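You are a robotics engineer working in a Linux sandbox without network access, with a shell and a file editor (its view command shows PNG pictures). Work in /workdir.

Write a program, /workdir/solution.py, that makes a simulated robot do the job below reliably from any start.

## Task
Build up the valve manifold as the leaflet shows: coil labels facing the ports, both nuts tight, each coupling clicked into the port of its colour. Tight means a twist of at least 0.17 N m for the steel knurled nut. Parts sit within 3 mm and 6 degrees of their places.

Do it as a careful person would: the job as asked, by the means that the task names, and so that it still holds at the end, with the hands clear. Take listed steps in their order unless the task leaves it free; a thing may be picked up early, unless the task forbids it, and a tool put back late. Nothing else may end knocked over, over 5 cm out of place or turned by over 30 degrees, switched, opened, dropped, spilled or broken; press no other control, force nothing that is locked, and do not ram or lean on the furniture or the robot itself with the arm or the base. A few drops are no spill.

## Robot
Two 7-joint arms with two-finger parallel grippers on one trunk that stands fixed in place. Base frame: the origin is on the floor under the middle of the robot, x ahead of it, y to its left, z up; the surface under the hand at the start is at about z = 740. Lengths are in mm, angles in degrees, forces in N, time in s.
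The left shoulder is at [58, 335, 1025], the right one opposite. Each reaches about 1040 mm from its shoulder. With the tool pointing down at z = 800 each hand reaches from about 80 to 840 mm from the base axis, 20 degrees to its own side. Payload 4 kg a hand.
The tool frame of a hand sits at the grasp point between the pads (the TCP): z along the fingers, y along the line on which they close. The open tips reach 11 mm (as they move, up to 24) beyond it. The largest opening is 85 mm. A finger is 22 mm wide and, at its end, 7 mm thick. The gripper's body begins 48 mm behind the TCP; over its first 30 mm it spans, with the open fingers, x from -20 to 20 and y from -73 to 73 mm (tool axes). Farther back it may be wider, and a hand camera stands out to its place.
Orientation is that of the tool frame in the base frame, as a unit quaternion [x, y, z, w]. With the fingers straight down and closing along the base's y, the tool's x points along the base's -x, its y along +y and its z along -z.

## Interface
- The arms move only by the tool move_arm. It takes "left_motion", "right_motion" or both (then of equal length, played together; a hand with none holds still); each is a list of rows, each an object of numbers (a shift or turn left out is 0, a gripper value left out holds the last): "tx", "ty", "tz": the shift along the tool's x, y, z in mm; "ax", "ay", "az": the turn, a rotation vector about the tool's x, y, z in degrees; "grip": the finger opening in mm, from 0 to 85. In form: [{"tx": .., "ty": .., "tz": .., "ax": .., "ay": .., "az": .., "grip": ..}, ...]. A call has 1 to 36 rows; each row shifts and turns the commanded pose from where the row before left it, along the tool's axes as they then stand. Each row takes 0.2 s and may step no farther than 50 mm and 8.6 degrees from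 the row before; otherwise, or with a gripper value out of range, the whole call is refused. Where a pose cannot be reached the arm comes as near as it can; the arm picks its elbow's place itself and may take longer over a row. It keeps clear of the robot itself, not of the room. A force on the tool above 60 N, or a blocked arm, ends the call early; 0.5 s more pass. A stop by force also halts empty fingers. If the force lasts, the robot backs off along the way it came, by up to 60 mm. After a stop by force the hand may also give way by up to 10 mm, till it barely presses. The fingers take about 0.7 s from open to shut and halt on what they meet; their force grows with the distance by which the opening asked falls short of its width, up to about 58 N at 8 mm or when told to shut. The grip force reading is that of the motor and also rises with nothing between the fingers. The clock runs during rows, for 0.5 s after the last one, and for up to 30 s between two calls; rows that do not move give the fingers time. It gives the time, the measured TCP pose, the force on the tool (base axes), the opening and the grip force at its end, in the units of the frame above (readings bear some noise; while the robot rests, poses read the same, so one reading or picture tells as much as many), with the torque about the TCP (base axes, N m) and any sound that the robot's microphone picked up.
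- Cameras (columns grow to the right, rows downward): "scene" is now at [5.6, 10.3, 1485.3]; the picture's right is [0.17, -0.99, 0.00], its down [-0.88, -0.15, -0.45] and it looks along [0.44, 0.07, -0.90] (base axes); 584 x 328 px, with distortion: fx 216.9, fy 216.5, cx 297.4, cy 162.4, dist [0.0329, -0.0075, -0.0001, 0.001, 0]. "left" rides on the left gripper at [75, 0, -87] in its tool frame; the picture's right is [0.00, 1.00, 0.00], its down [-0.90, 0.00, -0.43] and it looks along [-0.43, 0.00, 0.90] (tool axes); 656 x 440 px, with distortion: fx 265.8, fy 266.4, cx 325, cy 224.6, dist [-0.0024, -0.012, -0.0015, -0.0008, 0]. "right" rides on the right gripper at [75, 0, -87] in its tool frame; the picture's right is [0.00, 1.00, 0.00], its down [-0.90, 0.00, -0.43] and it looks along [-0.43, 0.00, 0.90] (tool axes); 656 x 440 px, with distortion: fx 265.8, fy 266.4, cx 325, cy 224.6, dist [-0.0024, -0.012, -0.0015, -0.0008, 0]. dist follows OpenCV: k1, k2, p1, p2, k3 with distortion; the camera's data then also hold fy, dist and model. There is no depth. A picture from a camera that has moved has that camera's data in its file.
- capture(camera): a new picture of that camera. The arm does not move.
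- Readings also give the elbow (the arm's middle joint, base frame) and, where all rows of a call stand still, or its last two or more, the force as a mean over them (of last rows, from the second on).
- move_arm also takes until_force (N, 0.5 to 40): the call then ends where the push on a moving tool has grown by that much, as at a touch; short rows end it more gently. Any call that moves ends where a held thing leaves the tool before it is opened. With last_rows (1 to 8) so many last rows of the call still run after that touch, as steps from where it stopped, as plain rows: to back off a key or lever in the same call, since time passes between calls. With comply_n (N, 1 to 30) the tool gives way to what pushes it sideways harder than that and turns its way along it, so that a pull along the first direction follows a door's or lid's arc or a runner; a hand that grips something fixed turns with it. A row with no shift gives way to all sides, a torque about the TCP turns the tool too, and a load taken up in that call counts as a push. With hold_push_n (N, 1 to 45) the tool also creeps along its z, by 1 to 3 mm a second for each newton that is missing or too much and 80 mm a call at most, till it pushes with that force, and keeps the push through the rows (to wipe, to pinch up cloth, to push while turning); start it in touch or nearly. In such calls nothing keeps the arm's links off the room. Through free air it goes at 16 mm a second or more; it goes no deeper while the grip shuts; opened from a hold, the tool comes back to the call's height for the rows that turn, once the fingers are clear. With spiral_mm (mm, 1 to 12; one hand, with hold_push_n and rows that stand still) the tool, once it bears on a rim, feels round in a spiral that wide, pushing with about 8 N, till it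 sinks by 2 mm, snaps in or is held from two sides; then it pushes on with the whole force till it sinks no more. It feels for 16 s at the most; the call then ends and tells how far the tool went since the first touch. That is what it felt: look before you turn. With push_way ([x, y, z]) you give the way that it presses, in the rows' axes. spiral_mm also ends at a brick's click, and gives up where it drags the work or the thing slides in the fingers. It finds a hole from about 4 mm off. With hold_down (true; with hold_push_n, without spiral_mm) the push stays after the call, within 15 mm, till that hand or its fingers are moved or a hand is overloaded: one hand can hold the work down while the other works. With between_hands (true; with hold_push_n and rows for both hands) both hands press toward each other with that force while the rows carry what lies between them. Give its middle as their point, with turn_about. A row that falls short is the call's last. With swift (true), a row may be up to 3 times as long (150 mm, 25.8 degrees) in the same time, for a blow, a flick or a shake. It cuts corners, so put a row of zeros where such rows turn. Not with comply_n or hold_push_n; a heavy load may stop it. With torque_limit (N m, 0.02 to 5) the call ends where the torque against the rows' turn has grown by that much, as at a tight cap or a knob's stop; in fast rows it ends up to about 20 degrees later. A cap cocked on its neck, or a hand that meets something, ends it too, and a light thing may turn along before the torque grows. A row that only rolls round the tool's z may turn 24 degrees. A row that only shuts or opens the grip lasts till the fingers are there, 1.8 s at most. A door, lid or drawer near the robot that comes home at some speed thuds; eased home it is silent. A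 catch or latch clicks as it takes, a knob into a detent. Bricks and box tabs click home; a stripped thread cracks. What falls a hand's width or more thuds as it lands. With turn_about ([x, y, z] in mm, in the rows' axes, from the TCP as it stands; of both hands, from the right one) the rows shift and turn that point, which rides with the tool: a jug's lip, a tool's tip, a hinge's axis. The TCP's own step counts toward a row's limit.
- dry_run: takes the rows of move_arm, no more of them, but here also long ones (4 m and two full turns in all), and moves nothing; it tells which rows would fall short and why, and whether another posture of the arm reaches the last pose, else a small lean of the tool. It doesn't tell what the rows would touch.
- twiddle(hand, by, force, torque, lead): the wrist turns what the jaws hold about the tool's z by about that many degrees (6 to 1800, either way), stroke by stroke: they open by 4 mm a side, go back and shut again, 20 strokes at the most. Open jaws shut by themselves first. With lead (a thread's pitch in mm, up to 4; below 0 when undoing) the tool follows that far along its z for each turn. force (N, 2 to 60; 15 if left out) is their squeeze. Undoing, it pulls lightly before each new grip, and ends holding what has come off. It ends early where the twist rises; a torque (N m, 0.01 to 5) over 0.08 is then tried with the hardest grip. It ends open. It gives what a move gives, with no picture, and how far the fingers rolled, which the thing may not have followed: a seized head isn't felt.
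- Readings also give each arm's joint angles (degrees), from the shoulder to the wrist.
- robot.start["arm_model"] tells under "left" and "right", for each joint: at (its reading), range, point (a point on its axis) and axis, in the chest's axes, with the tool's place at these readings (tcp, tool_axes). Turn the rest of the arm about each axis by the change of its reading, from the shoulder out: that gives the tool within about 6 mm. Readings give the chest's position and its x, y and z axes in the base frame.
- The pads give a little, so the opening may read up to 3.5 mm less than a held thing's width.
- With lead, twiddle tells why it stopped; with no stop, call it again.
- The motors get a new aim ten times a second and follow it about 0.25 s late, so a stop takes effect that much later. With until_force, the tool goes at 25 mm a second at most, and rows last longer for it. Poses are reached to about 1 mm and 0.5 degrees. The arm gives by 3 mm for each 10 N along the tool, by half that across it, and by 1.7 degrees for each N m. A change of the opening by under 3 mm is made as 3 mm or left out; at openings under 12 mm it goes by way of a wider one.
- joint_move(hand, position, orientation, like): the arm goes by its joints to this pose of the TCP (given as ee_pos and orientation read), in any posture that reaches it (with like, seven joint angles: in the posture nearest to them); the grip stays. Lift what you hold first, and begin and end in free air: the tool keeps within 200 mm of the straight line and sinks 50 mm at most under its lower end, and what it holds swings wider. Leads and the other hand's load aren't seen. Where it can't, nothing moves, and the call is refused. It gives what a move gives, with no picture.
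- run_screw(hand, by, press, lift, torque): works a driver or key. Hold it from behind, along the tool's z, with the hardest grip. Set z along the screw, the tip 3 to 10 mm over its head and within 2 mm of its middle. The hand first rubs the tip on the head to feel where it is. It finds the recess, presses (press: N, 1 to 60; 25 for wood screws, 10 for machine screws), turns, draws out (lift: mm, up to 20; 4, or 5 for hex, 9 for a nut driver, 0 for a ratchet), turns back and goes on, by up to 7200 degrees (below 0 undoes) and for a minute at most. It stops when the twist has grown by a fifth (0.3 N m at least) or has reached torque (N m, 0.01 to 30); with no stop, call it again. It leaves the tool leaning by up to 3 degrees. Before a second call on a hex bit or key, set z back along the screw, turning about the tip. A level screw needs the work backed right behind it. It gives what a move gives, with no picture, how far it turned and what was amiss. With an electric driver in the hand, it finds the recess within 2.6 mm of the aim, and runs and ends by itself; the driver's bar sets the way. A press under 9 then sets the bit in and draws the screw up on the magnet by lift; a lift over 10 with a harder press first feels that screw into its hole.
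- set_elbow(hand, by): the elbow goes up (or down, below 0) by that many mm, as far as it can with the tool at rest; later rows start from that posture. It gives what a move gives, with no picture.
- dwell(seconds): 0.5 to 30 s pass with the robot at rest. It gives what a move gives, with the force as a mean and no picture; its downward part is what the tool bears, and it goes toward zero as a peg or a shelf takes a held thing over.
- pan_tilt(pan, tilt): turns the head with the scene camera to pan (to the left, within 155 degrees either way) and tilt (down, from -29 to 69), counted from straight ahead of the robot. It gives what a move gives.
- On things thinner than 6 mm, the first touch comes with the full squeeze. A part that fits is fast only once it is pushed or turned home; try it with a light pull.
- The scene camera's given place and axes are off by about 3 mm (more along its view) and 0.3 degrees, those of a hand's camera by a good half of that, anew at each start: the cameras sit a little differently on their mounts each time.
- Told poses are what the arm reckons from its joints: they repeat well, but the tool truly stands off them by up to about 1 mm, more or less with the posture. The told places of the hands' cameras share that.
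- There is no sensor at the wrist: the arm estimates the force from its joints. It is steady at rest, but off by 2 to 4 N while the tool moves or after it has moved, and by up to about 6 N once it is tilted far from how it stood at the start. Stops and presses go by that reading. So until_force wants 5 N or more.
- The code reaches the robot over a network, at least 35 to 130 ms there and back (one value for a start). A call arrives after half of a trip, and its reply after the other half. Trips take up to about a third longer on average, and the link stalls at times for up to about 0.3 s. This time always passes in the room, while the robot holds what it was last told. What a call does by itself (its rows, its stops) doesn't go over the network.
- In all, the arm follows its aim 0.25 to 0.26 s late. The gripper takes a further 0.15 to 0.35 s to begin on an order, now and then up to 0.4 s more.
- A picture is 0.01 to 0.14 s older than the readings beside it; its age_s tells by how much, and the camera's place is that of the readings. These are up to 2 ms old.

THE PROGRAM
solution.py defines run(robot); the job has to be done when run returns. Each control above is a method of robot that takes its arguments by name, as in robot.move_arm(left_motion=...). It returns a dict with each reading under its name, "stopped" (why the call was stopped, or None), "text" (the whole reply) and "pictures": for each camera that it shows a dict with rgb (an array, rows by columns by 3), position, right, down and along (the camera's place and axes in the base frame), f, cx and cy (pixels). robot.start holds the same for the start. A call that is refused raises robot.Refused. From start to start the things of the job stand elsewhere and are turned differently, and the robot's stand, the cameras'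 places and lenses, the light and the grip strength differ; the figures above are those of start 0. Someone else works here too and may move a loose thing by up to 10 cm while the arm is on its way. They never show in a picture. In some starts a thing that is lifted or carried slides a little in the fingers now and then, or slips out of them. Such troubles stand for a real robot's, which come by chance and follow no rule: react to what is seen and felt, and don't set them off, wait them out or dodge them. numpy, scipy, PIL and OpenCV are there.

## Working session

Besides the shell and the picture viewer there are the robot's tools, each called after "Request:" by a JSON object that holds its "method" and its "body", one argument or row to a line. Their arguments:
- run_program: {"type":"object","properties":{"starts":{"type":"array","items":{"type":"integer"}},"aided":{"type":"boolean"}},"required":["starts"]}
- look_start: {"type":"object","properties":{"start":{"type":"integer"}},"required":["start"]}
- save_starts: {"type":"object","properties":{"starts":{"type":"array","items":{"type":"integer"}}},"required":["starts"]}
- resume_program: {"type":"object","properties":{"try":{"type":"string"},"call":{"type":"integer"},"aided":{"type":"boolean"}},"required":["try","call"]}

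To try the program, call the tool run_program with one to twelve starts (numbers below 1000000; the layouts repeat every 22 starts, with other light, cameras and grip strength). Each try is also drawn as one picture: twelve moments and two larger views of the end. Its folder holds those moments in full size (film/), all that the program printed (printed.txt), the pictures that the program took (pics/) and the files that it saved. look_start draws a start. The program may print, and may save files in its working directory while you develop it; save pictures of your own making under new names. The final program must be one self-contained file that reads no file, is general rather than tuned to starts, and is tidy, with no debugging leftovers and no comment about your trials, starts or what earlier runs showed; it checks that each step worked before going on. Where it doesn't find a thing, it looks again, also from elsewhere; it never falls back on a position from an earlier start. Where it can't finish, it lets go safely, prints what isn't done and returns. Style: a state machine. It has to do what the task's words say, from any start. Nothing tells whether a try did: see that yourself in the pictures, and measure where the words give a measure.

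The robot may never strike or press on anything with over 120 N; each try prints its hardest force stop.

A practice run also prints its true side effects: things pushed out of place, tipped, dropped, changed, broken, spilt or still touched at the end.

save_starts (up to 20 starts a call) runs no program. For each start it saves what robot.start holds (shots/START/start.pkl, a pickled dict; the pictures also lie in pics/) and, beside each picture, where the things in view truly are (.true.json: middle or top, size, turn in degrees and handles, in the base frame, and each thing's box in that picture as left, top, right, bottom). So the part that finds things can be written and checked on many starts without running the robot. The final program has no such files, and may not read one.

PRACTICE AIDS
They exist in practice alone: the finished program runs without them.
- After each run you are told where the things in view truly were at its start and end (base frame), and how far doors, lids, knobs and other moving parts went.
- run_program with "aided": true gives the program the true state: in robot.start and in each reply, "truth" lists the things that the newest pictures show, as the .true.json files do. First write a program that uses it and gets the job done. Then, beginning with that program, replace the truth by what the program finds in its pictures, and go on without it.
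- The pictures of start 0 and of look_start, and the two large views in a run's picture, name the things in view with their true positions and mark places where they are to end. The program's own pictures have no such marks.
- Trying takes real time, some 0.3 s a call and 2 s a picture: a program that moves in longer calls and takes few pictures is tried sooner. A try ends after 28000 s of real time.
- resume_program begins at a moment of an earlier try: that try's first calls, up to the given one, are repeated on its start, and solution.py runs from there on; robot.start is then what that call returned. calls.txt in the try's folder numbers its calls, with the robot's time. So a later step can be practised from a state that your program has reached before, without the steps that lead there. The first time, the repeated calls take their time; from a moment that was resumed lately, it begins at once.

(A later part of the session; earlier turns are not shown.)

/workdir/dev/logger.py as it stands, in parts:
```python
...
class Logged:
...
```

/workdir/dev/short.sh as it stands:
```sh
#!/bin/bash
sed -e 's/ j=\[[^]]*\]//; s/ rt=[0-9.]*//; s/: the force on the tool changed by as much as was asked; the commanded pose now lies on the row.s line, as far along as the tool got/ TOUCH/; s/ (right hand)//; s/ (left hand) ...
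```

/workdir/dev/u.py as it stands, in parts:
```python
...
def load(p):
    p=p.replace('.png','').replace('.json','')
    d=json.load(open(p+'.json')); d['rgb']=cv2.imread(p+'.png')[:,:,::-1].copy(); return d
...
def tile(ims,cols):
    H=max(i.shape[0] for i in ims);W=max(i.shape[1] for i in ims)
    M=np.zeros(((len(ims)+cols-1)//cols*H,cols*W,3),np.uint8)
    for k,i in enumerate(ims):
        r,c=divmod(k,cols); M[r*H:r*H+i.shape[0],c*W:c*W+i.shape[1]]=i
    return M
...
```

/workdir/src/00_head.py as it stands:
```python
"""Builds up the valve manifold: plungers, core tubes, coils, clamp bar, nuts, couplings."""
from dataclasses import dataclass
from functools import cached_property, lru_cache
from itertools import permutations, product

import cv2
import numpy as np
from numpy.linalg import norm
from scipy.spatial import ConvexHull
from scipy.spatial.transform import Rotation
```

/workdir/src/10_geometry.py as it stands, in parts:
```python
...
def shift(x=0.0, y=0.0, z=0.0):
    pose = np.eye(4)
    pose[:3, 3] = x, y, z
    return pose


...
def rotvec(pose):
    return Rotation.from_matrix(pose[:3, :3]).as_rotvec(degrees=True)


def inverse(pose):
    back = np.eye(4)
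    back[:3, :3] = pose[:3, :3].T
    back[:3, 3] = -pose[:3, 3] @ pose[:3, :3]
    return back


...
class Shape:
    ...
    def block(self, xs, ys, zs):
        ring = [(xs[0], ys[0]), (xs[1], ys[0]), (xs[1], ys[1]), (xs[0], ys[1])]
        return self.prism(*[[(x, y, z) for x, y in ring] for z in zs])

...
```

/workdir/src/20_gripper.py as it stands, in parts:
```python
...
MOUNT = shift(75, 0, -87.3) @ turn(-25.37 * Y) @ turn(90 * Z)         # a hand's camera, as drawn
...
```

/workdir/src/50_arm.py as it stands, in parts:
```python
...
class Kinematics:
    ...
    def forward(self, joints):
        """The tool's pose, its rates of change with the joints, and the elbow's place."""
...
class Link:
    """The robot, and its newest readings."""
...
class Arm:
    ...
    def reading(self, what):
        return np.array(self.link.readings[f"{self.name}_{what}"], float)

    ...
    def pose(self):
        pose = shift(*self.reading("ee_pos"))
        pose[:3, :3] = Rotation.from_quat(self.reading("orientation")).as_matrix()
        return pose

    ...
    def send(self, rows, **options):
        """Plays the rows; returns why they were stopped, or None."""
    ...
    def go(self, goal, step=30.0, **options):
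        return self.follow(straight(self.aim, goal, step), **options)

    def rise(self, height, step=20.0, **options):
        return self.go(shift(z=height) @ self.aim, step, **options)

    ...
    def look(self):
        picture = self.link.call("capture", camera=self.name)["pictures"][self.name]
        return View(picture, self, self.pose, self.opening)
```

```bash
cd /workdir; head -14 runs/010_start0/printed.txt | bash dev/short.sh; cat > dev/pm.py <<'EOF'
import sys; sys.path.insert(0,'dev')
import u,glob,cv2
f=[p for p in sorted(glob.glob(sys.argv[1]+'/pics/*.png'),key=lambda p:int(p.split('/')[-1].split('_')[0])) if '/000_' not in p]
idx=eval(sys.argv[2]); crop=eval(sys.argv[3]) if len(sys.argv)>3 else None
ims=[]
for i in idx:
    im=cv2.imread(f[i])
    if crop: im=cv2.resize(im[crop[1]:crop[3],crop[0]:crop[2]],None,fx=crop[4],fy=crop[4],interpolation=cv2.INTER_CUBIC)
    cv2.putText(im,str(i),(3,14),0,.5,(0,255,255)); ims.append(im)
cv2.imwrite('view/a.png',u.tile(ims,min(3,len(ims))))
EOF
python3 dev/pm.py runs/010_start0 "[-4,-3,-2]" "(255,170,395,330,4)"; ls view; cat shots/0/pics/000_scene.true.json | head -c 600
```

```text
#1 t=38.7  l {4} p=[532.4,-87.4,959.0] yaw=-30.2 tilt=45.0 F=[1.7,-0.6,1.3] T=[-0.02,0.2,0.0] o=29.9 g=0.1
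#2 t=42.5  l {16} p=[252.1,541.1,996.7] yaw=57.3 tilt=4.3 F=[10.5,-46.0,-5.6] T=[3.8,0.83,-1.01] o=29.9 g=0.1
#3 t=45.8  r {13} p=[573.2,-110.1,919.6] yaw=-0.1 tilt=0.3 F=[0.9,-0.8,0.8] T=[0.15,0.05,0.2] o=15.6 g=0.0
#4 t=48.3  r {6} p=[572.0,-110.5,840.9] yaw=-0.1 tilt=0.2 F=[-1.2,-0.5,0.1] T=[0.19,-0.14,0.04] o=15.6 g=0.1
#6 t=49.9  r {5,until_force: 8} p=[572.3,-110.1,822.6] yaw=-0.1 tilt=0.2 F=[-0.1,1.1,1.5] T=[-0.16,-0.06,0.11] o=15.6 g=0.1
#7 t=51.3  r {1} p=[572.7,-110.6,822.6] yaw=-0.1 tilt=0.1 F=[-0.2,0.5,1.2] T=[-0.05,-0.04,0.09] o=7.7 g=57.2
#9 t=52.3  r {2,until_force: 40} p=[572.7,-110.6,822.6] yaw=-0.1 tilt=0.1 F=[-1.6,-0.1,5.5] T=[-0.09,0.02,0.09] o=7.7 g=58.1
#10 t=53.3  r {2,until_force: 40} p=[572.7,-110.5,822.6] yaw=-0.1 tilt=0.1 F=[-2.4,-0.8,8.9] T=[-0.09,0.07,0.09] o=7.7 g=58.2
#11 t=54.3  r {2,until_force: 40} p=[572.8,-110.4,822.6] yaw=-0.1 tilt=0.2 F=[-3.5,-1.2,12.2] T=[-0.13,0.08,0.08] o=7.7 g=57.6
#12 t=55.2  r {2,until_force: 40} p=[572.9,-110.3,822.7] yaw=-0.1 tilt=0.4 F=[-3.2,-1.4,14.8] T=[-0.13,0.03,0.08] o=7.7 g=57.5
#13 t=56.1  r {2,until_force: 40} p=[573.1,-109.9,822.6] yaw=-0.1 tilt=0.5 F=[-3.2,-2.5,17.4] T=[-0.05,0.12,0.05] o=7.7 g=57.9
#14 t=57.1  r {2,until_force: 40} p=[573.4,-109.2,822.1] yaw=-0.1 tilt=0.5 F=[-3.8,-1.7,18.7] T=[-0.19,0.04,0.08] o=7.7 g=57.4
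a.png
b.png
{"time_s": 0.0, "things": [{"name": "valve plunger", "centre": [488.0, -152.0, 758.0], "size": [10.0, 10.0, 36.0], "yaw": 24.0, "tilt": 0, "foot_top_z": [740.0, 776.0]}, {"name": "brass core tube", "centre": [417.0, 117.0, 765.0], "size": [22.0, 21.0, 50.0], "yaw": 82.0, "tilt": 0, "foot_top_z": [740.0, 790.0], "box": [285, 142, 290, 153]}, {"name": "black solenoid coil", "centre": [652.0, -322.0, 758.0], "size": [32.0, 49.0, 36.0], "yaw": -7.0, "tilt": 0, "foot_top_z": [740.0, 776.0], "box": [395, 109, 409, 122]}, {"name": "valve plunger", "centre": [625.0, 49.0, 758.0], "size": [10.0, 10.0, 
```

View /workdir/view/a.png

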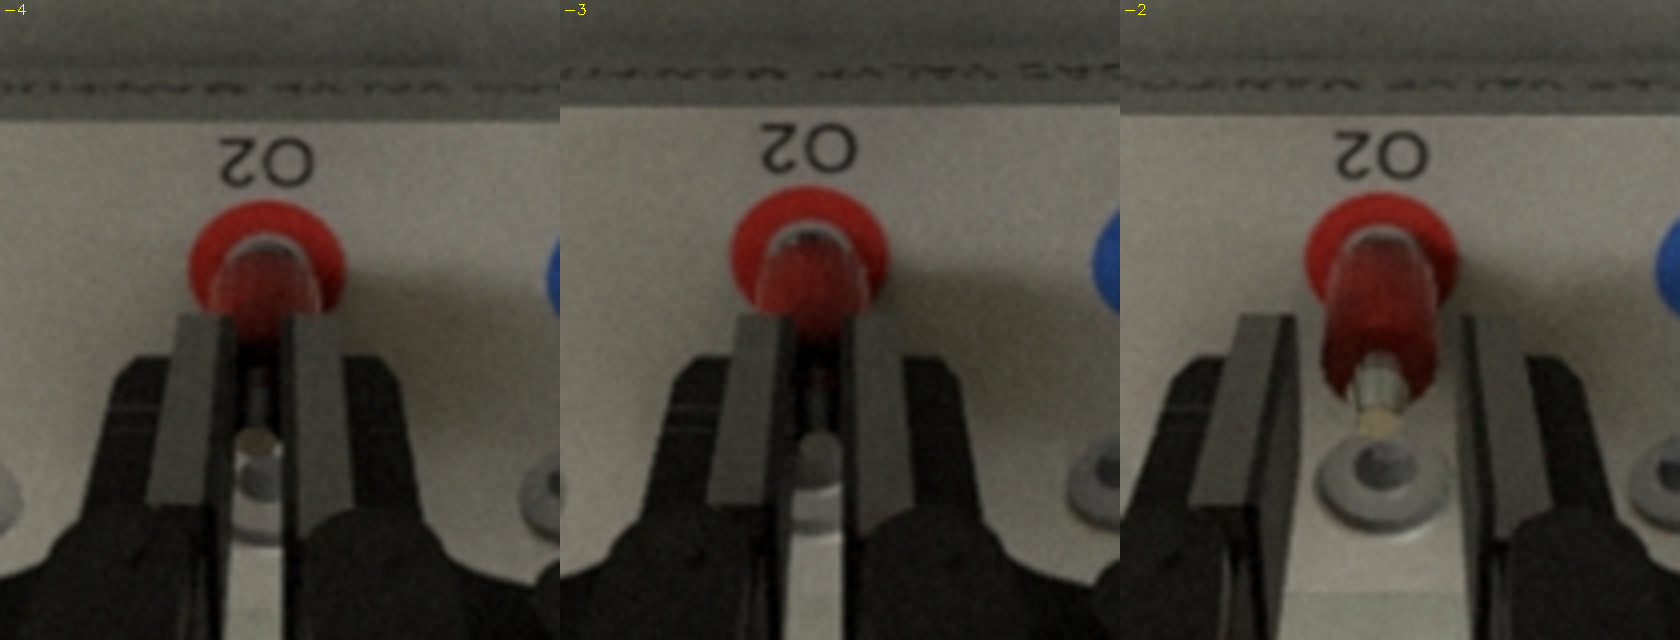

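```bash
cd /workdir; sed -n 1,2p runs/010_start0/printed.txt; cat > dev/calls.py <<'EOF'
import pickle
def calls(run):
    f=open(run+'/calls.pkl','rb'); o=[]
    while True:
        try: o.append(pickle.load(f))
        except EOFError: return o
EOF
python3 - <<'EOF'
import sys; sys.path.insert(0,'dev')
from calls import calls
c=calls('runs/008_start0')
for i in (16,19): print(c[i][2]['text']); print(list(c[i][2]))
import re
for run in ('008','009','010'):
    for i,x in enumerate(calls(f'runs/{run}_start0')):
        if re.search('sound|click|heard|micro',x[2].get('text','')): print(run,i,x[2]['text'][-200:])
        for t in x[2].get('truth') or []:
            if 'red out' in t['name'] and x[0]=='capture': print(run,i,t['centre'],t['tilt'],t['foot_top_z'])
EOF
ls runs/004_start0/pics/*.png | head -3; python3 dev/pm.py runs/004_start0 "[0,1,2,3,4,5]"
```

```text
   #1 t=38.7  l {4} p=[532.4,-87.4,959.0] yaw=-30.2 tilt=45.0 F=[1.7,-0.6,1.3] T=[-0.02,0.2,0.0] o=29.9 g=0.1 j=[40,28,-10,107,85,17,85] rt=0.7
   #2 t=42.5  l {16} p=[252.1,541.1,996.7] yaw=57.3 tilt=4.3 F=[10.5,-46.0,-5.6] T=[3.8,0.83,-1.01] o=29.9 g=0.1 j=[-19,-2,25,118,5,61,164] rt=1.8
time: 25.1
left_ee_pos: [558.0, -100.8, 803.3]
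left_orientation: [0.24, 0.892, -0.101, 0.37]
left_contact_force: [1.5, -3.0, 0.8]
left_ft_torque: [0.18, -0.07, 0.22]
left_opening: 16.0
left_gripper_force: 57.2
left_joint angles: [32.1, 50.5, -20.9, 106.6, 133.5, 31.2, 42.8]
left_elbow: [337.0, 163.2, 1293.9]
right_ee_pos: [251.6, -559.1, 999.7]
right_orientation: [0.501, 0.866, 0.001, -0.001]
right_contact_force: [-0.2, -0.1, -0.9]
right_ft_torque: [0.26, -0.08, -0.02]
right_opening: 85.2
right_gripper_force: 0.1
right_joint angles: [-66.1, 2.8, -16.3, 113.0, 0.8, 64.6, 169.3]
right_elbow: [62.0, -349.0, 1445.0]
left joints allow a turn about the tool's z of: [190.0, -310.0]
chest position: [-0.0, -0.0, 1024.9]
chest axes: [[1.0, 0.0, 0.0], [0.0, 1.0, 0.0], [0.0, 0.0, 1.0]]
head pan, tilt: [9.5, 63.6]
stopped in row 10 (left hand): the force on the tool changed by as much as was asked; the commanded pose now lies on the row's line, as far along as the tool got
['stopped', 'text', 'time', 'left_ee_pos', 'left_orientation', 'left_contact_force', 'left_ft_torque', 'left_opening', 'left_gripper_force', 'left_joint angles', 'left_elbow', 'right_ee_pos', 'right_orientation', 'right_contact_force', 'right_ft_torque', 'right_opening', 'right_gripper_force', 'right_joint angles', 'right_elbow', "left joints allow a turn about the tool's z of", 'chest position', 'chest axes', 'head pan, tilt', 'stopped in row 10 (left hand)', 'truth']
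time: 29.2
left_ee_pos: [558.9, -101.5, 801.5]
left_orientation: [0.24, 0.888, -0.099, 0.379]
left_contact_force: [-4.3, 3.2, 18.7]
left_ft_torque: [0.11, -0.2, 0.23]
left_opening: 16.0
left_gripper_force: 57.7
left_joint angles: [32.1, 51.3, -21.4, 106.8, 134.9, 33.3, 41.8]
left_elbow: [340.0, 161.1, 1290.0]
right_ee_pos: [251.2, -559.0, 1000.0]
right_orientation: [0.501, 0.866, 0.001, -0.001]
right_contact_force: [-0.1, -0.2, -1.0]
right_ft_torque: [0.27, -0.05, -0.02]
right_opening: 85.2
right_gripper_force: 0.0
right_joint angles: [-66.1, 2.8, -16.3, 113.0, 0.8, 64.6, 169.3]
right_elbow: [62.0, -349.0, 1445.0]
left joints allow a turn about the tool's z of: [190.0, -310.0]
chest position: [-0.4, 0.2, 1024.9]
chest axes: [[1.0, 0.0, 0.0004], [0.0, 1.0, -0.0002], [-0.0004, 0.0002, 1.0]]
head pan, tilt: [9.5, 63.6]
['stopped', 'text', 'time', 'left_ee_pos', 'left_orientation', 'left_contact_force', 'left_ft_torque', 'left_opening', 'left_gripper_force', 'left_joint angles', 'left_elbow', 'right_ee_pos', 'right_orientation', 'right_contact_force', 'right_ft_torque', 'right_opening', 'right_gripper_force', 'right_joint angles', 'right_elbow', "left joints allow a turn about the tool's z of", 'chest position', 'chest axes', 'head pan, tilt', 'truth']
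008 4 [624.0, 133.0, 748.0] 90 [740.0, 756.0]
008 7 [624.0, 133.0, 748.0] 90 [740.0, 756.0]
008 9 [624.0, 133.0, 748.0] 90 [740.0, 756.0]
008 11 [624.0, 133.0, 879.0] 90 [871.0, 887.0]
008 15 [572.0, -110.0, 798.0] 1 [776.0, 821.0]
008 18 [573.0, -110.0, 788.0] 0 [766.0, 811.0]
008 21 [574.0, -111.0, 786.0] 3 [763.0, 809.0]
008 24 [574.0, -111.0, 786.0] 3 [763.0, 809.0]
008 26 [574.0, -111.0, 786.0] 3 [763.0, 809.0]
008 28 [574.0, -111.0, 786.0] 3 [763.0, 809.0]
009 8 [575.0, -111.0, 786.0] 6 [763.0, 809.0]
009 10 [574.0, -111.0, 786.0] 4 [763.0, 809.0]
009 13 [574.0, -111.0, 786.0] 4 [763.0, 809.0]
010 5 [574.0, -111.0, 786.0] 3 [763.0, 809.0]
010 8 [574.0, -110.0, 786.0] 3 [763.0, 809.0]
010 23 [575.0, -109.0, 786.0] 7 [762.0, 810.0]
010 29 [574.0, -110.0, 786.0] 2 [763.0, 809.0]
010 31 [574.0, -110.0, 786.0] 2 [763.0, 809.0]
runs/004_start0/pics/000_left.png
runs/004_start0/pics/000_right.png
runs/004_start0/pics/000_scene.png
```

View /workdir/view/a.png

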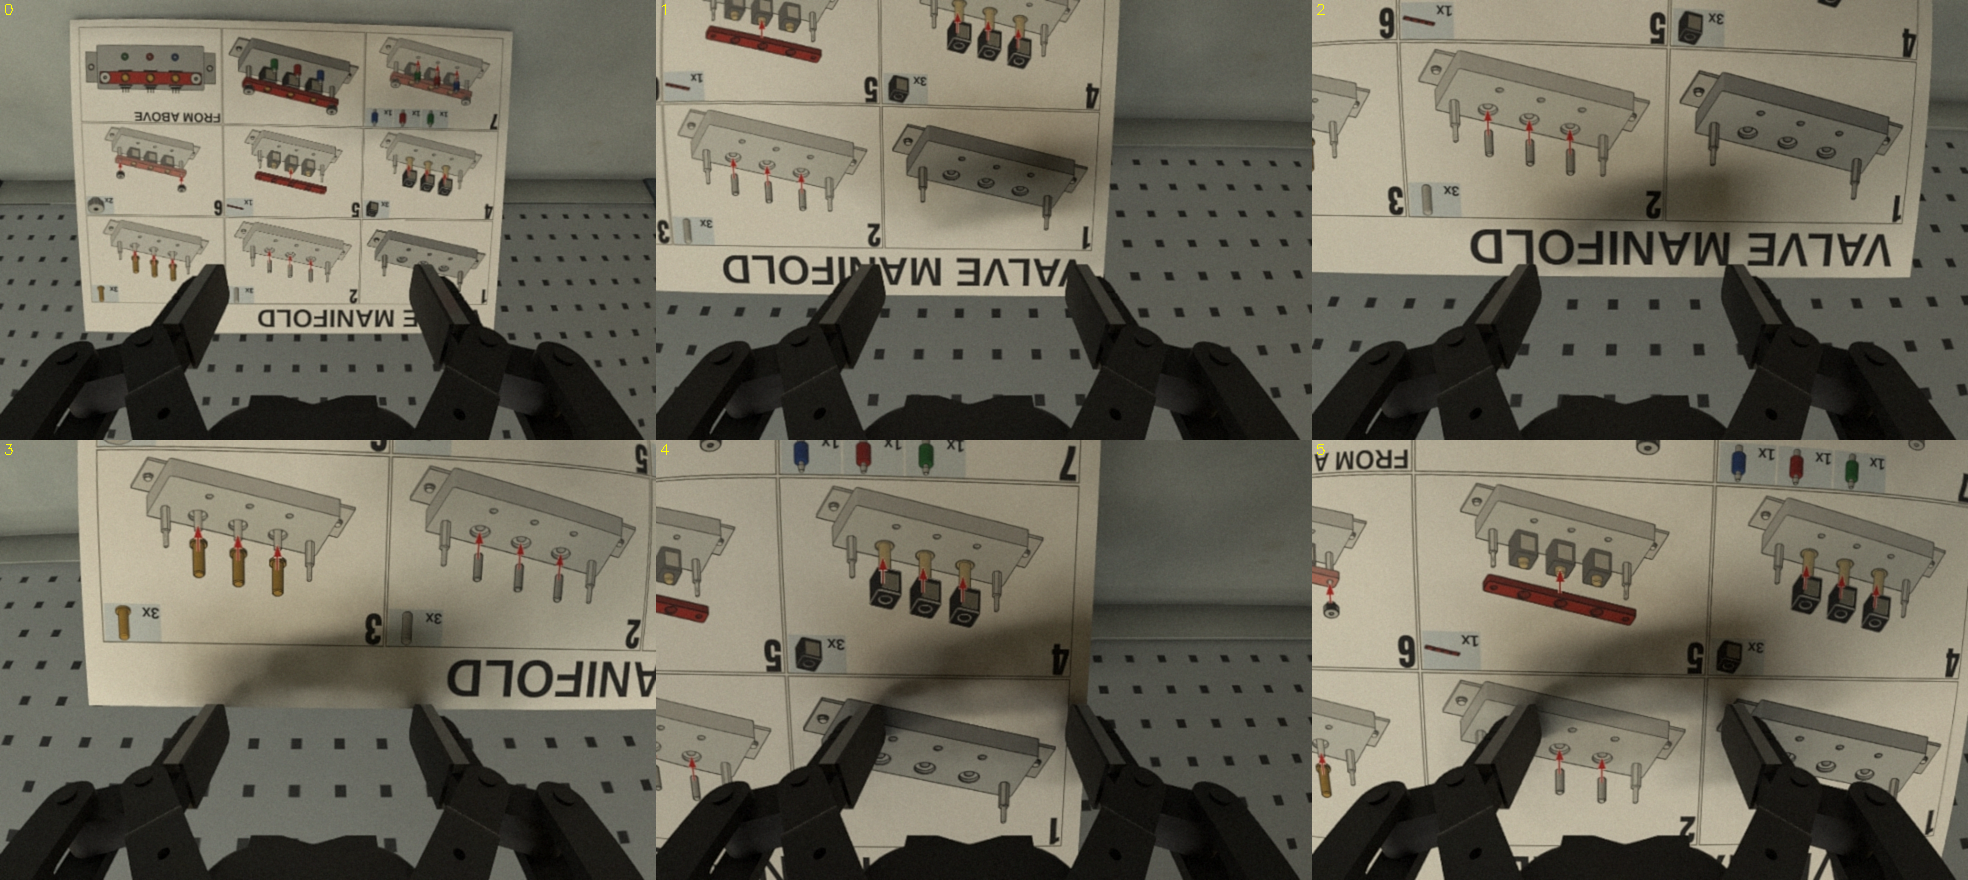

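```bash
cd /workdir; python3 - <<'EOF'
import sys; sys.path.insert(0,'dev')
import u,glob,cv2
f=[p for p in sorted(glob.glob('runs/004_start0/pics/*.png')) if '/000_' not in p]
cv2.imwrite('view/a.png',u.tile([cv2.resize(cv2.imread(f[i])[0:260,100:500][::-1,::-1],None,fx=2,fy=2,interpolation=cv2.INTER_CUBIC) for i in (7,8)],2))
EOF
cat > dev/x2.py <<'EOF'
def run(robot):
    r=Logged(robot); link=Link(r); L=Arm(link,'left'); R=Arm(link,'right')
    def tr(): R.look(); print([ (t['centre'],t['tilt'],t['yaw']) for t in r.truth if 'red out' in t['name']])
    goal=np.array([571.2,-110.2,0])
    for k in range(20):
        e=(goal-R.pose[:3,3])*(1,1,0)
        if R.go(shift(*e*1.0,)@shift(z=-2 if k>1 else 0)@R.aim,1,rest=1): break
        if k%2: tr()
        if R.reading('contact_force')[2]>54: break
    tr()
EOF
cat src/00_head.py src/10_geometry.py src/20_gripper.py src/40_vision.py src/50_arm.py dev/logger.py dev/x2.py > solution.py
```

```text
(no output)
```

View /workdir/view/a.png

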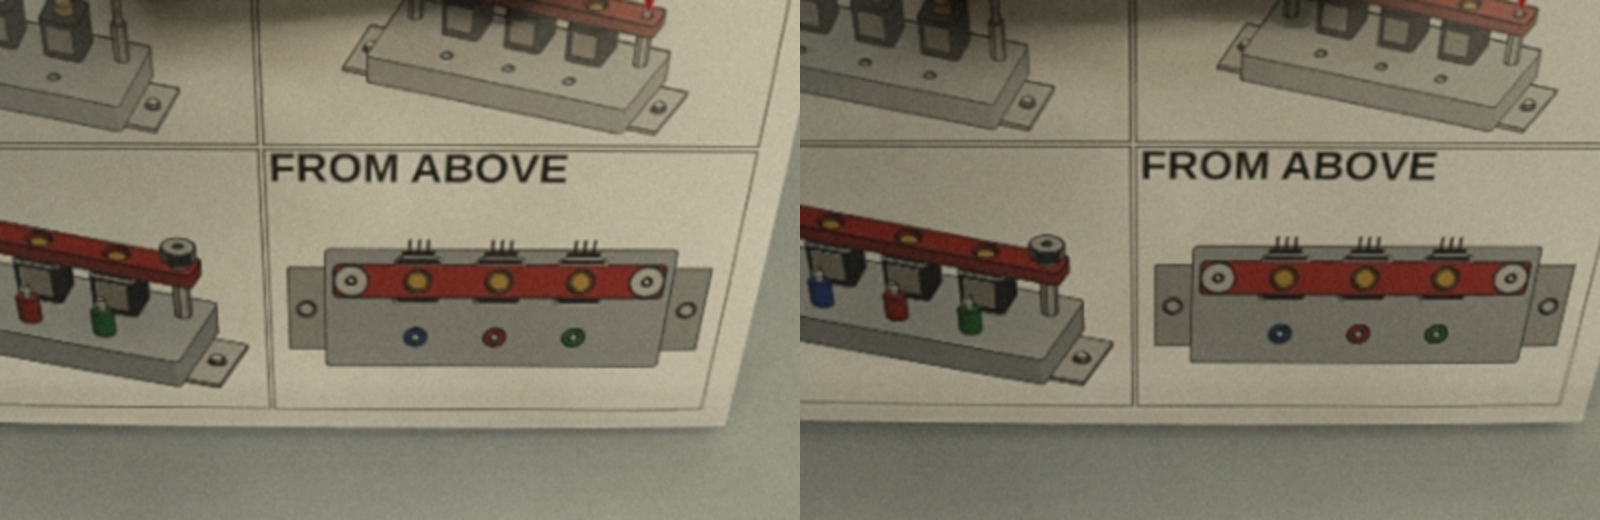

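Request:
{"method": "resume_program", "body": {
  "try": "runs/010_start0",
  "call": 36,
  "aided": true
}}

```text
start 0: the program ran to its end; ended at 78 s after 31 calls; force stops 0; side effects: wv red is still touched; picture: runs/011_start0/film.png
truly, at the start (base frame, mm): valve plunger middle [488.0, -152.0, 758.0], turned 24.0 degrees; brass core tube middle [417.0, 117.0, 765.0], turned 82.0 degrees; black solenoid coil middle [652.0, -322.0, 758.0], turned -7.0 degrees; valve plunger middle [625.0, 49.0, 758.0], turned 47.0 degrees; brass core tube middle [427.0, 0.0, 765.0], turned 38.0 degrees; black solenoid coil middle [458.0, -354.0, 758.0], turned 10.0 degrees; valve plunger middle [519.0, -90.0, 758.0], turned -125.0 degrees; brass core tube middle [472.0, 33.0, 765.0], turned 2.0 degrees; black solenoid coil middle [421.0, -99.0, 758.0], turned 101.0 degrees; red clamp bar middle [736.0, -33.0, 746.0], turned -91.0 degrees; blue outlet coupling middle [675.0, 199.0, 748.0], turned 142.0 degrees; red outlet coupling middle [624.0, 133.0, 748.0], turned -93.0 degrees; green outlet coupling middle [464.0, 305.0, 748.0], turned -61.0 degrees; steel knurled nut middle [479.0, -28.0, 748.0], turned 47.0 degrees; steel knurled nut middle [631.0, -475.0, 748.0], turned 13.0 degrees; valve parts holder middle [555.0, 145.0, 749.0], turned -90.0 degrees
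truly, at the end (base frame, mm): valve plunger middle [488.0, -152.0, 758.0], turned 24.0 degrees; brass core tube middle [417.0, 117.0, 765.0], turned 82.0 degrees; black solenoid coil middle [652.0, -322.0, 758.0], turned -7.0 degrees; valve plunger middle [625.0, 49.0, 758.0], turned 47.0 degrees; brass core tube middle [427.0, 0.0, 765.0], turned 38.0 degrees; black solenoid coil middle [458.0, -354.0, 758.0], turned 10.0 degrees; valve plunger middle [519.0, -90.0, 758.0], turned -125.0 degrees; brass core tube middle [472.0, 33.0, 765.0], turned 2.0 degrees; black solenoid coil middle [421.0, -99.0, 758.0], turned 101.0 degrees; red clamp bar middle [736.0, -33.0, 746.0], turned -91.0 degrees; blue outlet coupling middle [675.0, 199.0, 748.0], turned 142.0 degrees; red outlet coupling middle [573.0, -110.0, 781.0], turned 151.0 degrees; green outlet coupling middle [464.0, 305.0, 748.0], turned -61.0 degrees; steel knurled nut middle [479.0, -28.0, 748.0], turned 47.0 degrees; steel knurled nut middle [631.0, -475.0, 748.0], turned 13.0 degrees; valve parts holder middle [554.0, 145.0, 749.0], turned -90.0 degrees
tilt=0.6 F=[-0.6,-0.9,16.1] T=[0.0,-0.01,0.06] o=7.7 g=57.5 j=[5,51,-35,80,32,58,133] rt=1.1
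   #11 t=61.8  r {4} p=[571.3,-108.6,822.4] yaw=0.0 tilt=0.7 F=[-1.5,0.6,18.2] T=[0.0,0.06,0.06] o=7.7 g=57.8 j=[5,51,-35,80,32,58,134] rt=1.1
   #12 capture right pic3
[([573.0, -109.0, 786.0], 3, 150.0)]
   #13 t=63.2  r {4} p=[571.5,-108.8,822.1] yaw=0.0 tilt=0.9 F=[-0.9,1.6,20.1] T=[0.05,0.0,0.12] o=7.7 g=57.4 j=[5,51,-35,80,32,58,134] rt=1.1
   #14 t=64.5  r {4} p=[572.0,-109.2,821.9] yaw=0.0 tilt=1.1 F=[-1.2,1.8,23.1] T=[0.09,0.06,0.12] o=7.7 g=57.6 j=[5,51,-35,80,32,58,134] rt=1.1
   #15 capture right pic4
[([574.0, -109.0, 786.0], 3, 150.0)]
   #16 t=65.9  r {4} p=[572.1,-109.8,821.5] yaw=0.0 tilt=1.3 F=[0.4,2.5,25.1] T=[0.08,0.04,0.13] o=7.7 g=57.8 j=[4,51,-35,81,32,57,134] rt=1.4
   #17 t=67.3  r {4} p=[572.3,-110.3,821.0] yaw=0.0 tilt=1.3 F=[-1.3,1.0,28.3] T=[0.13,-0.06,0.16] o=7.7 g=57.2 j=[4,51,-35,81,32,57,134] rt=1.3
   #18 capture right pic5
[([574.0, -110.0, 785.0], 3, 150.0)]
   #19 t=68.8  r {4} p=[572.1,-110.7,820.7] yaw=-0.1 tilt=1.5 F=[-0.9,-0.9,31.0] T=[0.28,-0.08,0.13] o=7.7 g=57.3 j=[4,51,-35,81,32,57,133] rt=1.3
   #20 t=70.1  r {4} p=[571.5,-111.0,816.5] yaw=-0.1 tilt=1.7 F=[1.4,1.0,26.6] T=[0.15,-0.14,0.18] o=7.7 g=57.6 j=[5,51,-35,82,33,56,133] rt=1.4 heard: snap
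   #21 capture right pic6
[([574.0, -110.0, 781.0], 2, 151.0)]
   #22 t=71.5  r {4} p=[571.2,-110.7,816.4] yaw=-0.2 tilt=1.8 F=[0.7,-0.4,31.0] T=[0.12,-0.12,0.17] o=7.7 g=56.9 j=[5,51,-35,82,33,56,133] rt=1.3
   #23 t=72.8  r {4} p=[571.1,-109.9,816.2] yaw=-0.2 tilt=1.6 F=[-1.2,-1.4,34.4] T=[-0.04,0.06,0.17] o=7.7 g=57.6 j=[5,51,-34,81,33,56,133] rt=1.3
   #24 capture right pic7
[([573.0, -110.0, 781.0], 1, 151.0)]
   #25 t=74.2  r {4} p=[571.0,-109.9,816.1] yaw=-0.2 tilt=1.6 F=[-2.2,-1.4,37.8] T=[-0.05,0.09,0.17] o=7.7 g=56.8 j=[5,51,-34,82,33,56,132] rt=1.3
   #26 t=75.6  r {4} p=[571.0,-109.9,816.1] yaw=-0.1 tilt=1.8 F=[-3.5,-0.9,41.1] T=[-0.05,0.11,0.17] o=7.7 g=57.4 j=[5,51,-35,82,33,56,133] rt=1.4
   #27 capture right pic8
[([573.0, -110.0, 781.0], 1, 151.0)]
   #28 t=77.0  r {4} p=[570.9,-110.0,816.1] yaw=-0.1 tilt=1.8 F=[-4.6,-1.6,44.6] T=[-0.07,0.13,0.17] o=7.7 g=56.8 j=[5,51,-35,82,33,56,133] rt=1.4
   #29 t=78.3  r {4} p=[570.9,-110.0,816.0] yaw=-0.1 tilt=1.8 F=[-5.6,-2.2,48.0] T=[-0.1,0.17,0.16] o=7.7 g=57.0 j=[5,51,-34,82,33,56,132] rt=1.4
   #30 capture right pic9
[([573.0, -110.0, 781.0], 1, 151.0)]
   #31 capture right pic10
[([573.0, -110.0, 781.0], 1, 151.0)]
```

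```bash
cd /workdir
cat > dev/x2.py <<'EOF'
def run(robot):
    r=Logged(robot); link=Link(r); L=Arm(link,'left'); R=Arm(link,'right')
    def tr(): R.look(); print([ (t['centre'],t['tilt'],t['yaw']) for t in r.truth if 'red out' in t['name']])
    R.send([{'tz':0}]*30,hold_push_n=45); tr()
    R.send([{'tz':0}]*3); 
    if 'snap' not in R.heard:
        R.send([{'tz':0}]*36,hold_push_n=45,comply_n=2); tr()
    R.send([{'tz':0}]*3); 
    for k in range(5): R.rise(2,1,rest=2)
    tr()
EOF
cat src/00_head.py src/10_geometry.py src/20_gripper.py src/40_vision.py src/50_arm.py dev/logger.py dev/x2.py > solution.py
```

```text
(no output)
```

Request:
{"method": "resume_program", "body": {
  "try": "runs/010_start0",
  "call": 36,
  "aided": true
}}

```text
start 0: the program ran to its end; ended at 75 s after 12 calls; force stops 0; side effects: wv red is still touched; picture: runs/012_start0/film.png
truly, at the start (base frame, mm): valve plunger middle [488.0, -152.0, 758.0], turned 24.0 degrees; brass core tube middle [417.0, 117.0, 765.0], turned 82.0 degrees; black solenoid coil middle [652.0, -322.0, 758.0], turned -7.0 degrees; valve plunger middle [625.0, 49.0, 758.0], turned 47.0 degrees; brass core tube middle [427.0, 0.0, 765.0], turned 38.0 degrees; black solenoid coil middle [458.0, -354.0, 758.0], turned 10.0 degrees; valve plunger middle [519.0, -90.0, 758.0], turned -125.0 degrees; brass core tube middle [472.0, 33.0, 765.0], turned 2.0 degrees; black solenoid coil middle [421.0, -99.0, 758.0], turned 101.0 degrees; red clamp bar middle [736.0, -33.0, 746.0], turned -91.0 degrees; blue outlet coupling middle [675.0, 199.0, 748.0], turned 142.0 degrees; red outlet coupling middle [624.0, 133.0, 748.0], turned -93.0 degrees; green outlet coupling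 middle [464.0, 305.0, 748.0], turned -61.0 degrees; steel knurled nut middle [479.0, -28.0, 748.0], turned 47.0 degrees; steel knurled nut middle [631.0, -475.0, 748.0], turned 13.0 degrees; valve parts holder middle [555.0, 145.0, 749.0], turned -90.0 degrees
truly, at the end (base frame, mm): valve plunger middle [488.0, -152.0, 758.0], turned 24.0 degrees; brass core tube middle [417.0, 117.0, 765.0], turned 82.0 degrees; black solenoid coil middle [652.0, -322.0, 758.0], turned -7.0 degrees; valve plunger middle [625.0, 49.0, 758.0], turned 47.0 degrees; brass core tube middle [427.0, 0.0, 765.0], turned 38.0 degrees; black solenoid coil middle [458.0, -354.0, 758.0], turned 10.0 degrees; valve plunger middle [519.0, -90.0, 758.0], turned -125.0 degrees; brass core tube middle [472.0, 33.0, 765.0], turned 2.0 degrees; black solenoid coil middle [421.0, -99.0, 758.0], turned 101.0 degrees; red clamp bar middle [736.0, -33.0, 746.0], turned -91.0 degrees; blue outlet coupling middle [675.0, 199.0, 748.0], turned 142.0 degrees; red outlet coupling middle [573.0, -110.0, 781.0], turned 150.0 degrees; green outlet coupling middle [464.0, 305.0, 748.0], turned -61.0 degrees; steel knurled nut middle [479.0, -28.0, 748.0], turned 47.0 degrees; steel knurled nut middle [631.0, -475.0, 748.0], turned 13.0 degrees; valve parts holder middle [554.0, 145.0, 749.0], turned -90.0 degrees
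   #1 t=57.8  r {30,hold_push_n: 45} p=[574.4,-108.3,821.6] yaw=-0.3 tilt=1.1 F=[-11.9,-4.5,45.9] T=[-0.2,-0.07,-0.02] o=7.7 g=57.7 j=[5,51,-35,79,32,58,133] rt=6.9
   #2 capture right pic0
[([575.0, -109.0, 786.0], 7, 148.0)]
   #3 t=59.0  r {3} p=[574.4,-108.3,821.6] yaw=-0.3 tilt=1.1 F=[-11.9,-4.5,46.0] T=[-0.2,-0.06,-0.02] o=7.7 g=58.0 j=[5,51,-35,79,32,58,133] rt=1.4
   #4 t=66.8  r {36,hold_push_n: 45,comply_n: 2} p=[571.3,-110.1,816.0] yaw=3.0 tilt=1.4 F=[0.2,2.6,45.0] T=[0.04,-0.3,0.13] o=7.7 g=57.0 j=[5,53,-36,77,32,61,137] rt=10.6 heard: snap
   #5 capture right pic1
[([573.0, -110.0, 781.0], 0, 150.0)]
   #6 t=68.0  r {3} p=[571.3,-110.1,816.0] yaw=3.0 tilt=1.5 F=[0.3,2.5,45.0] T=[0.04,-0.3,0.18] o=7.7 g=57.9 j=[5,53,-36,77,32,61,137] rt=1.4
   #7 t=69.3  r {4} p=[571.3,-110.1,816.0] yaw=3.1 tilt=1.5 F=[1.5,3.2,41.5] T=[0.02,-0.34,0.2] o=7.7 g=57.8 j=[5,53,-36,77,32,61,137] rt=1.8
   #8 t=70.6  r {4} p=[571.3,-110.1,816.0] yaw=3.1 tilt=1.5 F=[2.7,3.9,38.2] T=[0.03,-0.36,0.2] o=7.7 g=56.9 j=[5,53,-36,77,32,61,137] rt=1.8
   #9 t=72.0  r {4} p=[571.3,-110.1,816.0] yaw=3.1 tilt=1.5 F=[3.8,3.4,34.9] T=[0.04,-0.39,0.21] o=7.7 g=57.2 j=[5,53,-36,77,32,62,137] rt=1.8
   #10 t=73.3  r {4} p=[571.3,-110.1,816.0] yaw=3.1 tilt=1.6 F=[5.1,4.1,31.5] T=[0.03,-0.41,0.21] o=7.7 g=57.2 j=[5,53,-36,77,32,62,137] rt=1.9
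   #11 t=74.7  r {4} p=[571.3,-110.0,816.1] yaw=3.1 tilt=1.7 F=[4.6,4.2,28.7] T=[0.06,-0.44,0.2] o=7.7 g=57.3 j=[5,53,-36,77,32,62,137] rt=1.8
   #12 capture right pic2
[([573.0, -110.0, 781.0], 0, 150.0)]
```

```bash
cd /workdir
cat > dev/t_k.py <<'EOF'
from core import *
import pickle
for n in (0,1,7):
    s=pickle.load(open(f'shots/{n}/start.pkl','rb'))
    class Rb: start=s
    L=Link(Rb)
    for h in ('left','right'):
        a=Arm(L,h); k=a.kinematics
        T,J,e=k.forward(np.zeros(7))
        if n==0: print(k.limits.tolist()); print(T); print(J[3:].T, k.shoulder,e,k.upper,k.fore,k.hand)
        p=s['pictures'][h]; C=shift(*p['position']); C[:3,:3]=np.array([p['right'],p['down'],p['along']]).T
        M=inverse(MOUNT)@inverse(a.pose)@C; print(n,h,M[:3,3],rotvec(M),a.joints,s['chest position'])
ims=[cv2.resize(cv2.imread(f'shots/{n}/pics/000_scene.png'),None,fx=.8,fy=.8) for n in (1,2,3,5,7,9,11,12,14,18,20,21)]
cv2.imwrite('view/a.png',u.tile(ims,4))
EOF
python3 dev/t_k.py
```

```text
[[-175.0, 175.0], [-126.0, 126.0], [-175.0, 175.0], [2.0, 145.0], [-175.0, 175.0], [-117.0, 117.0], [-175.0, 175.0]]
[[  -1.     -0.     -0.     59.89]
 [   0.     -1.      0.    328.74]
 [  -0.      0.      1.   2069.5 ]
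 [   0.      0.      0.      1.  ]]
[[ 0.  0. -1.]
 [ 0.  1.  0.]
 [-0. -0.  1.]
 [ 0.  1.  0.]
 [-0.  0.  1.]
 [ 0.  1. -0.]
 [-0.  0.  1.]] [  58.2  335.1 1024.9] [  59.92  335.41 1445.61] 420.73728144769865 314.45618136713415 309.50003231017604
0 left [0.2  1.08 0.29] [-0.02 -0.03 -0.03] [-19.4  23.1 -46.1  81.3  16.6  82.6 153.4] [-0.0, -0.0, 1024.9]
[[-175.0, 175.0], [-126.0, 126.0], [-175.0, 175.0], [2.0, 145.0], [-175.0, 175.0], [-117.0, 117.0], [-175.0, 175.0]]
[[  -1.      0.     -0.     59.86]
 [  -0.     -1.     -0.   -328.62]
 [  -0.     -0.      1.   2069.63]
 [   0.      0.      0.      1.  ]]
[[ 0.  0.  1.]
 [ 0.  1.  0.]
 [-0. -0. -1.]
 [-0.  1. -0.]
 [-0.  0. -1.]
 [-0.  1.  0.]
 [ 0.  0. -1.]] [  59.  -335.3 1024.9] [  59.99 -335.37 1445.68] 420.81124034417144 314.52138242097305 309.50012924068386
0 right [ 0.4  -0.36 -0.17] [ 0.01 -0.06  0.  ] [-10.8  28.8 -45.9  77.4  20.4  82.2 145.8] [-0.0, -0.0, 1024.9]
1 left [ 0.9  -0.54 -0.26] [-0.1   0.   -0.07] [ -9.2  31.7 -47.9  77.5  23.3  80.7 142. ] [0.1, 0.2, 1024.7]
1 right [-0.3   0.04 -0.09] [-0.03  0.01 -0.08] [ -4.5  19.1 -41.7  85.3  12.8  80.5 142.2] [0.1, 0.2, 1024.7]
7 left [-0.73 -0.14 -0.18] [-0.14 -0.07 -0.04] [  8.3  34.8 -33.1  67.9  18.4  82.4 141. ] [-0.1, 0.0, 1024.8]
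7 right [ 0.15 -0.01 -0.22] [-0.19  0.03 -0.07] [-34.5  33.  -71.5  89.3  31.6  80.6 140.5] [-0.1, 0.0, 1024.8]
```

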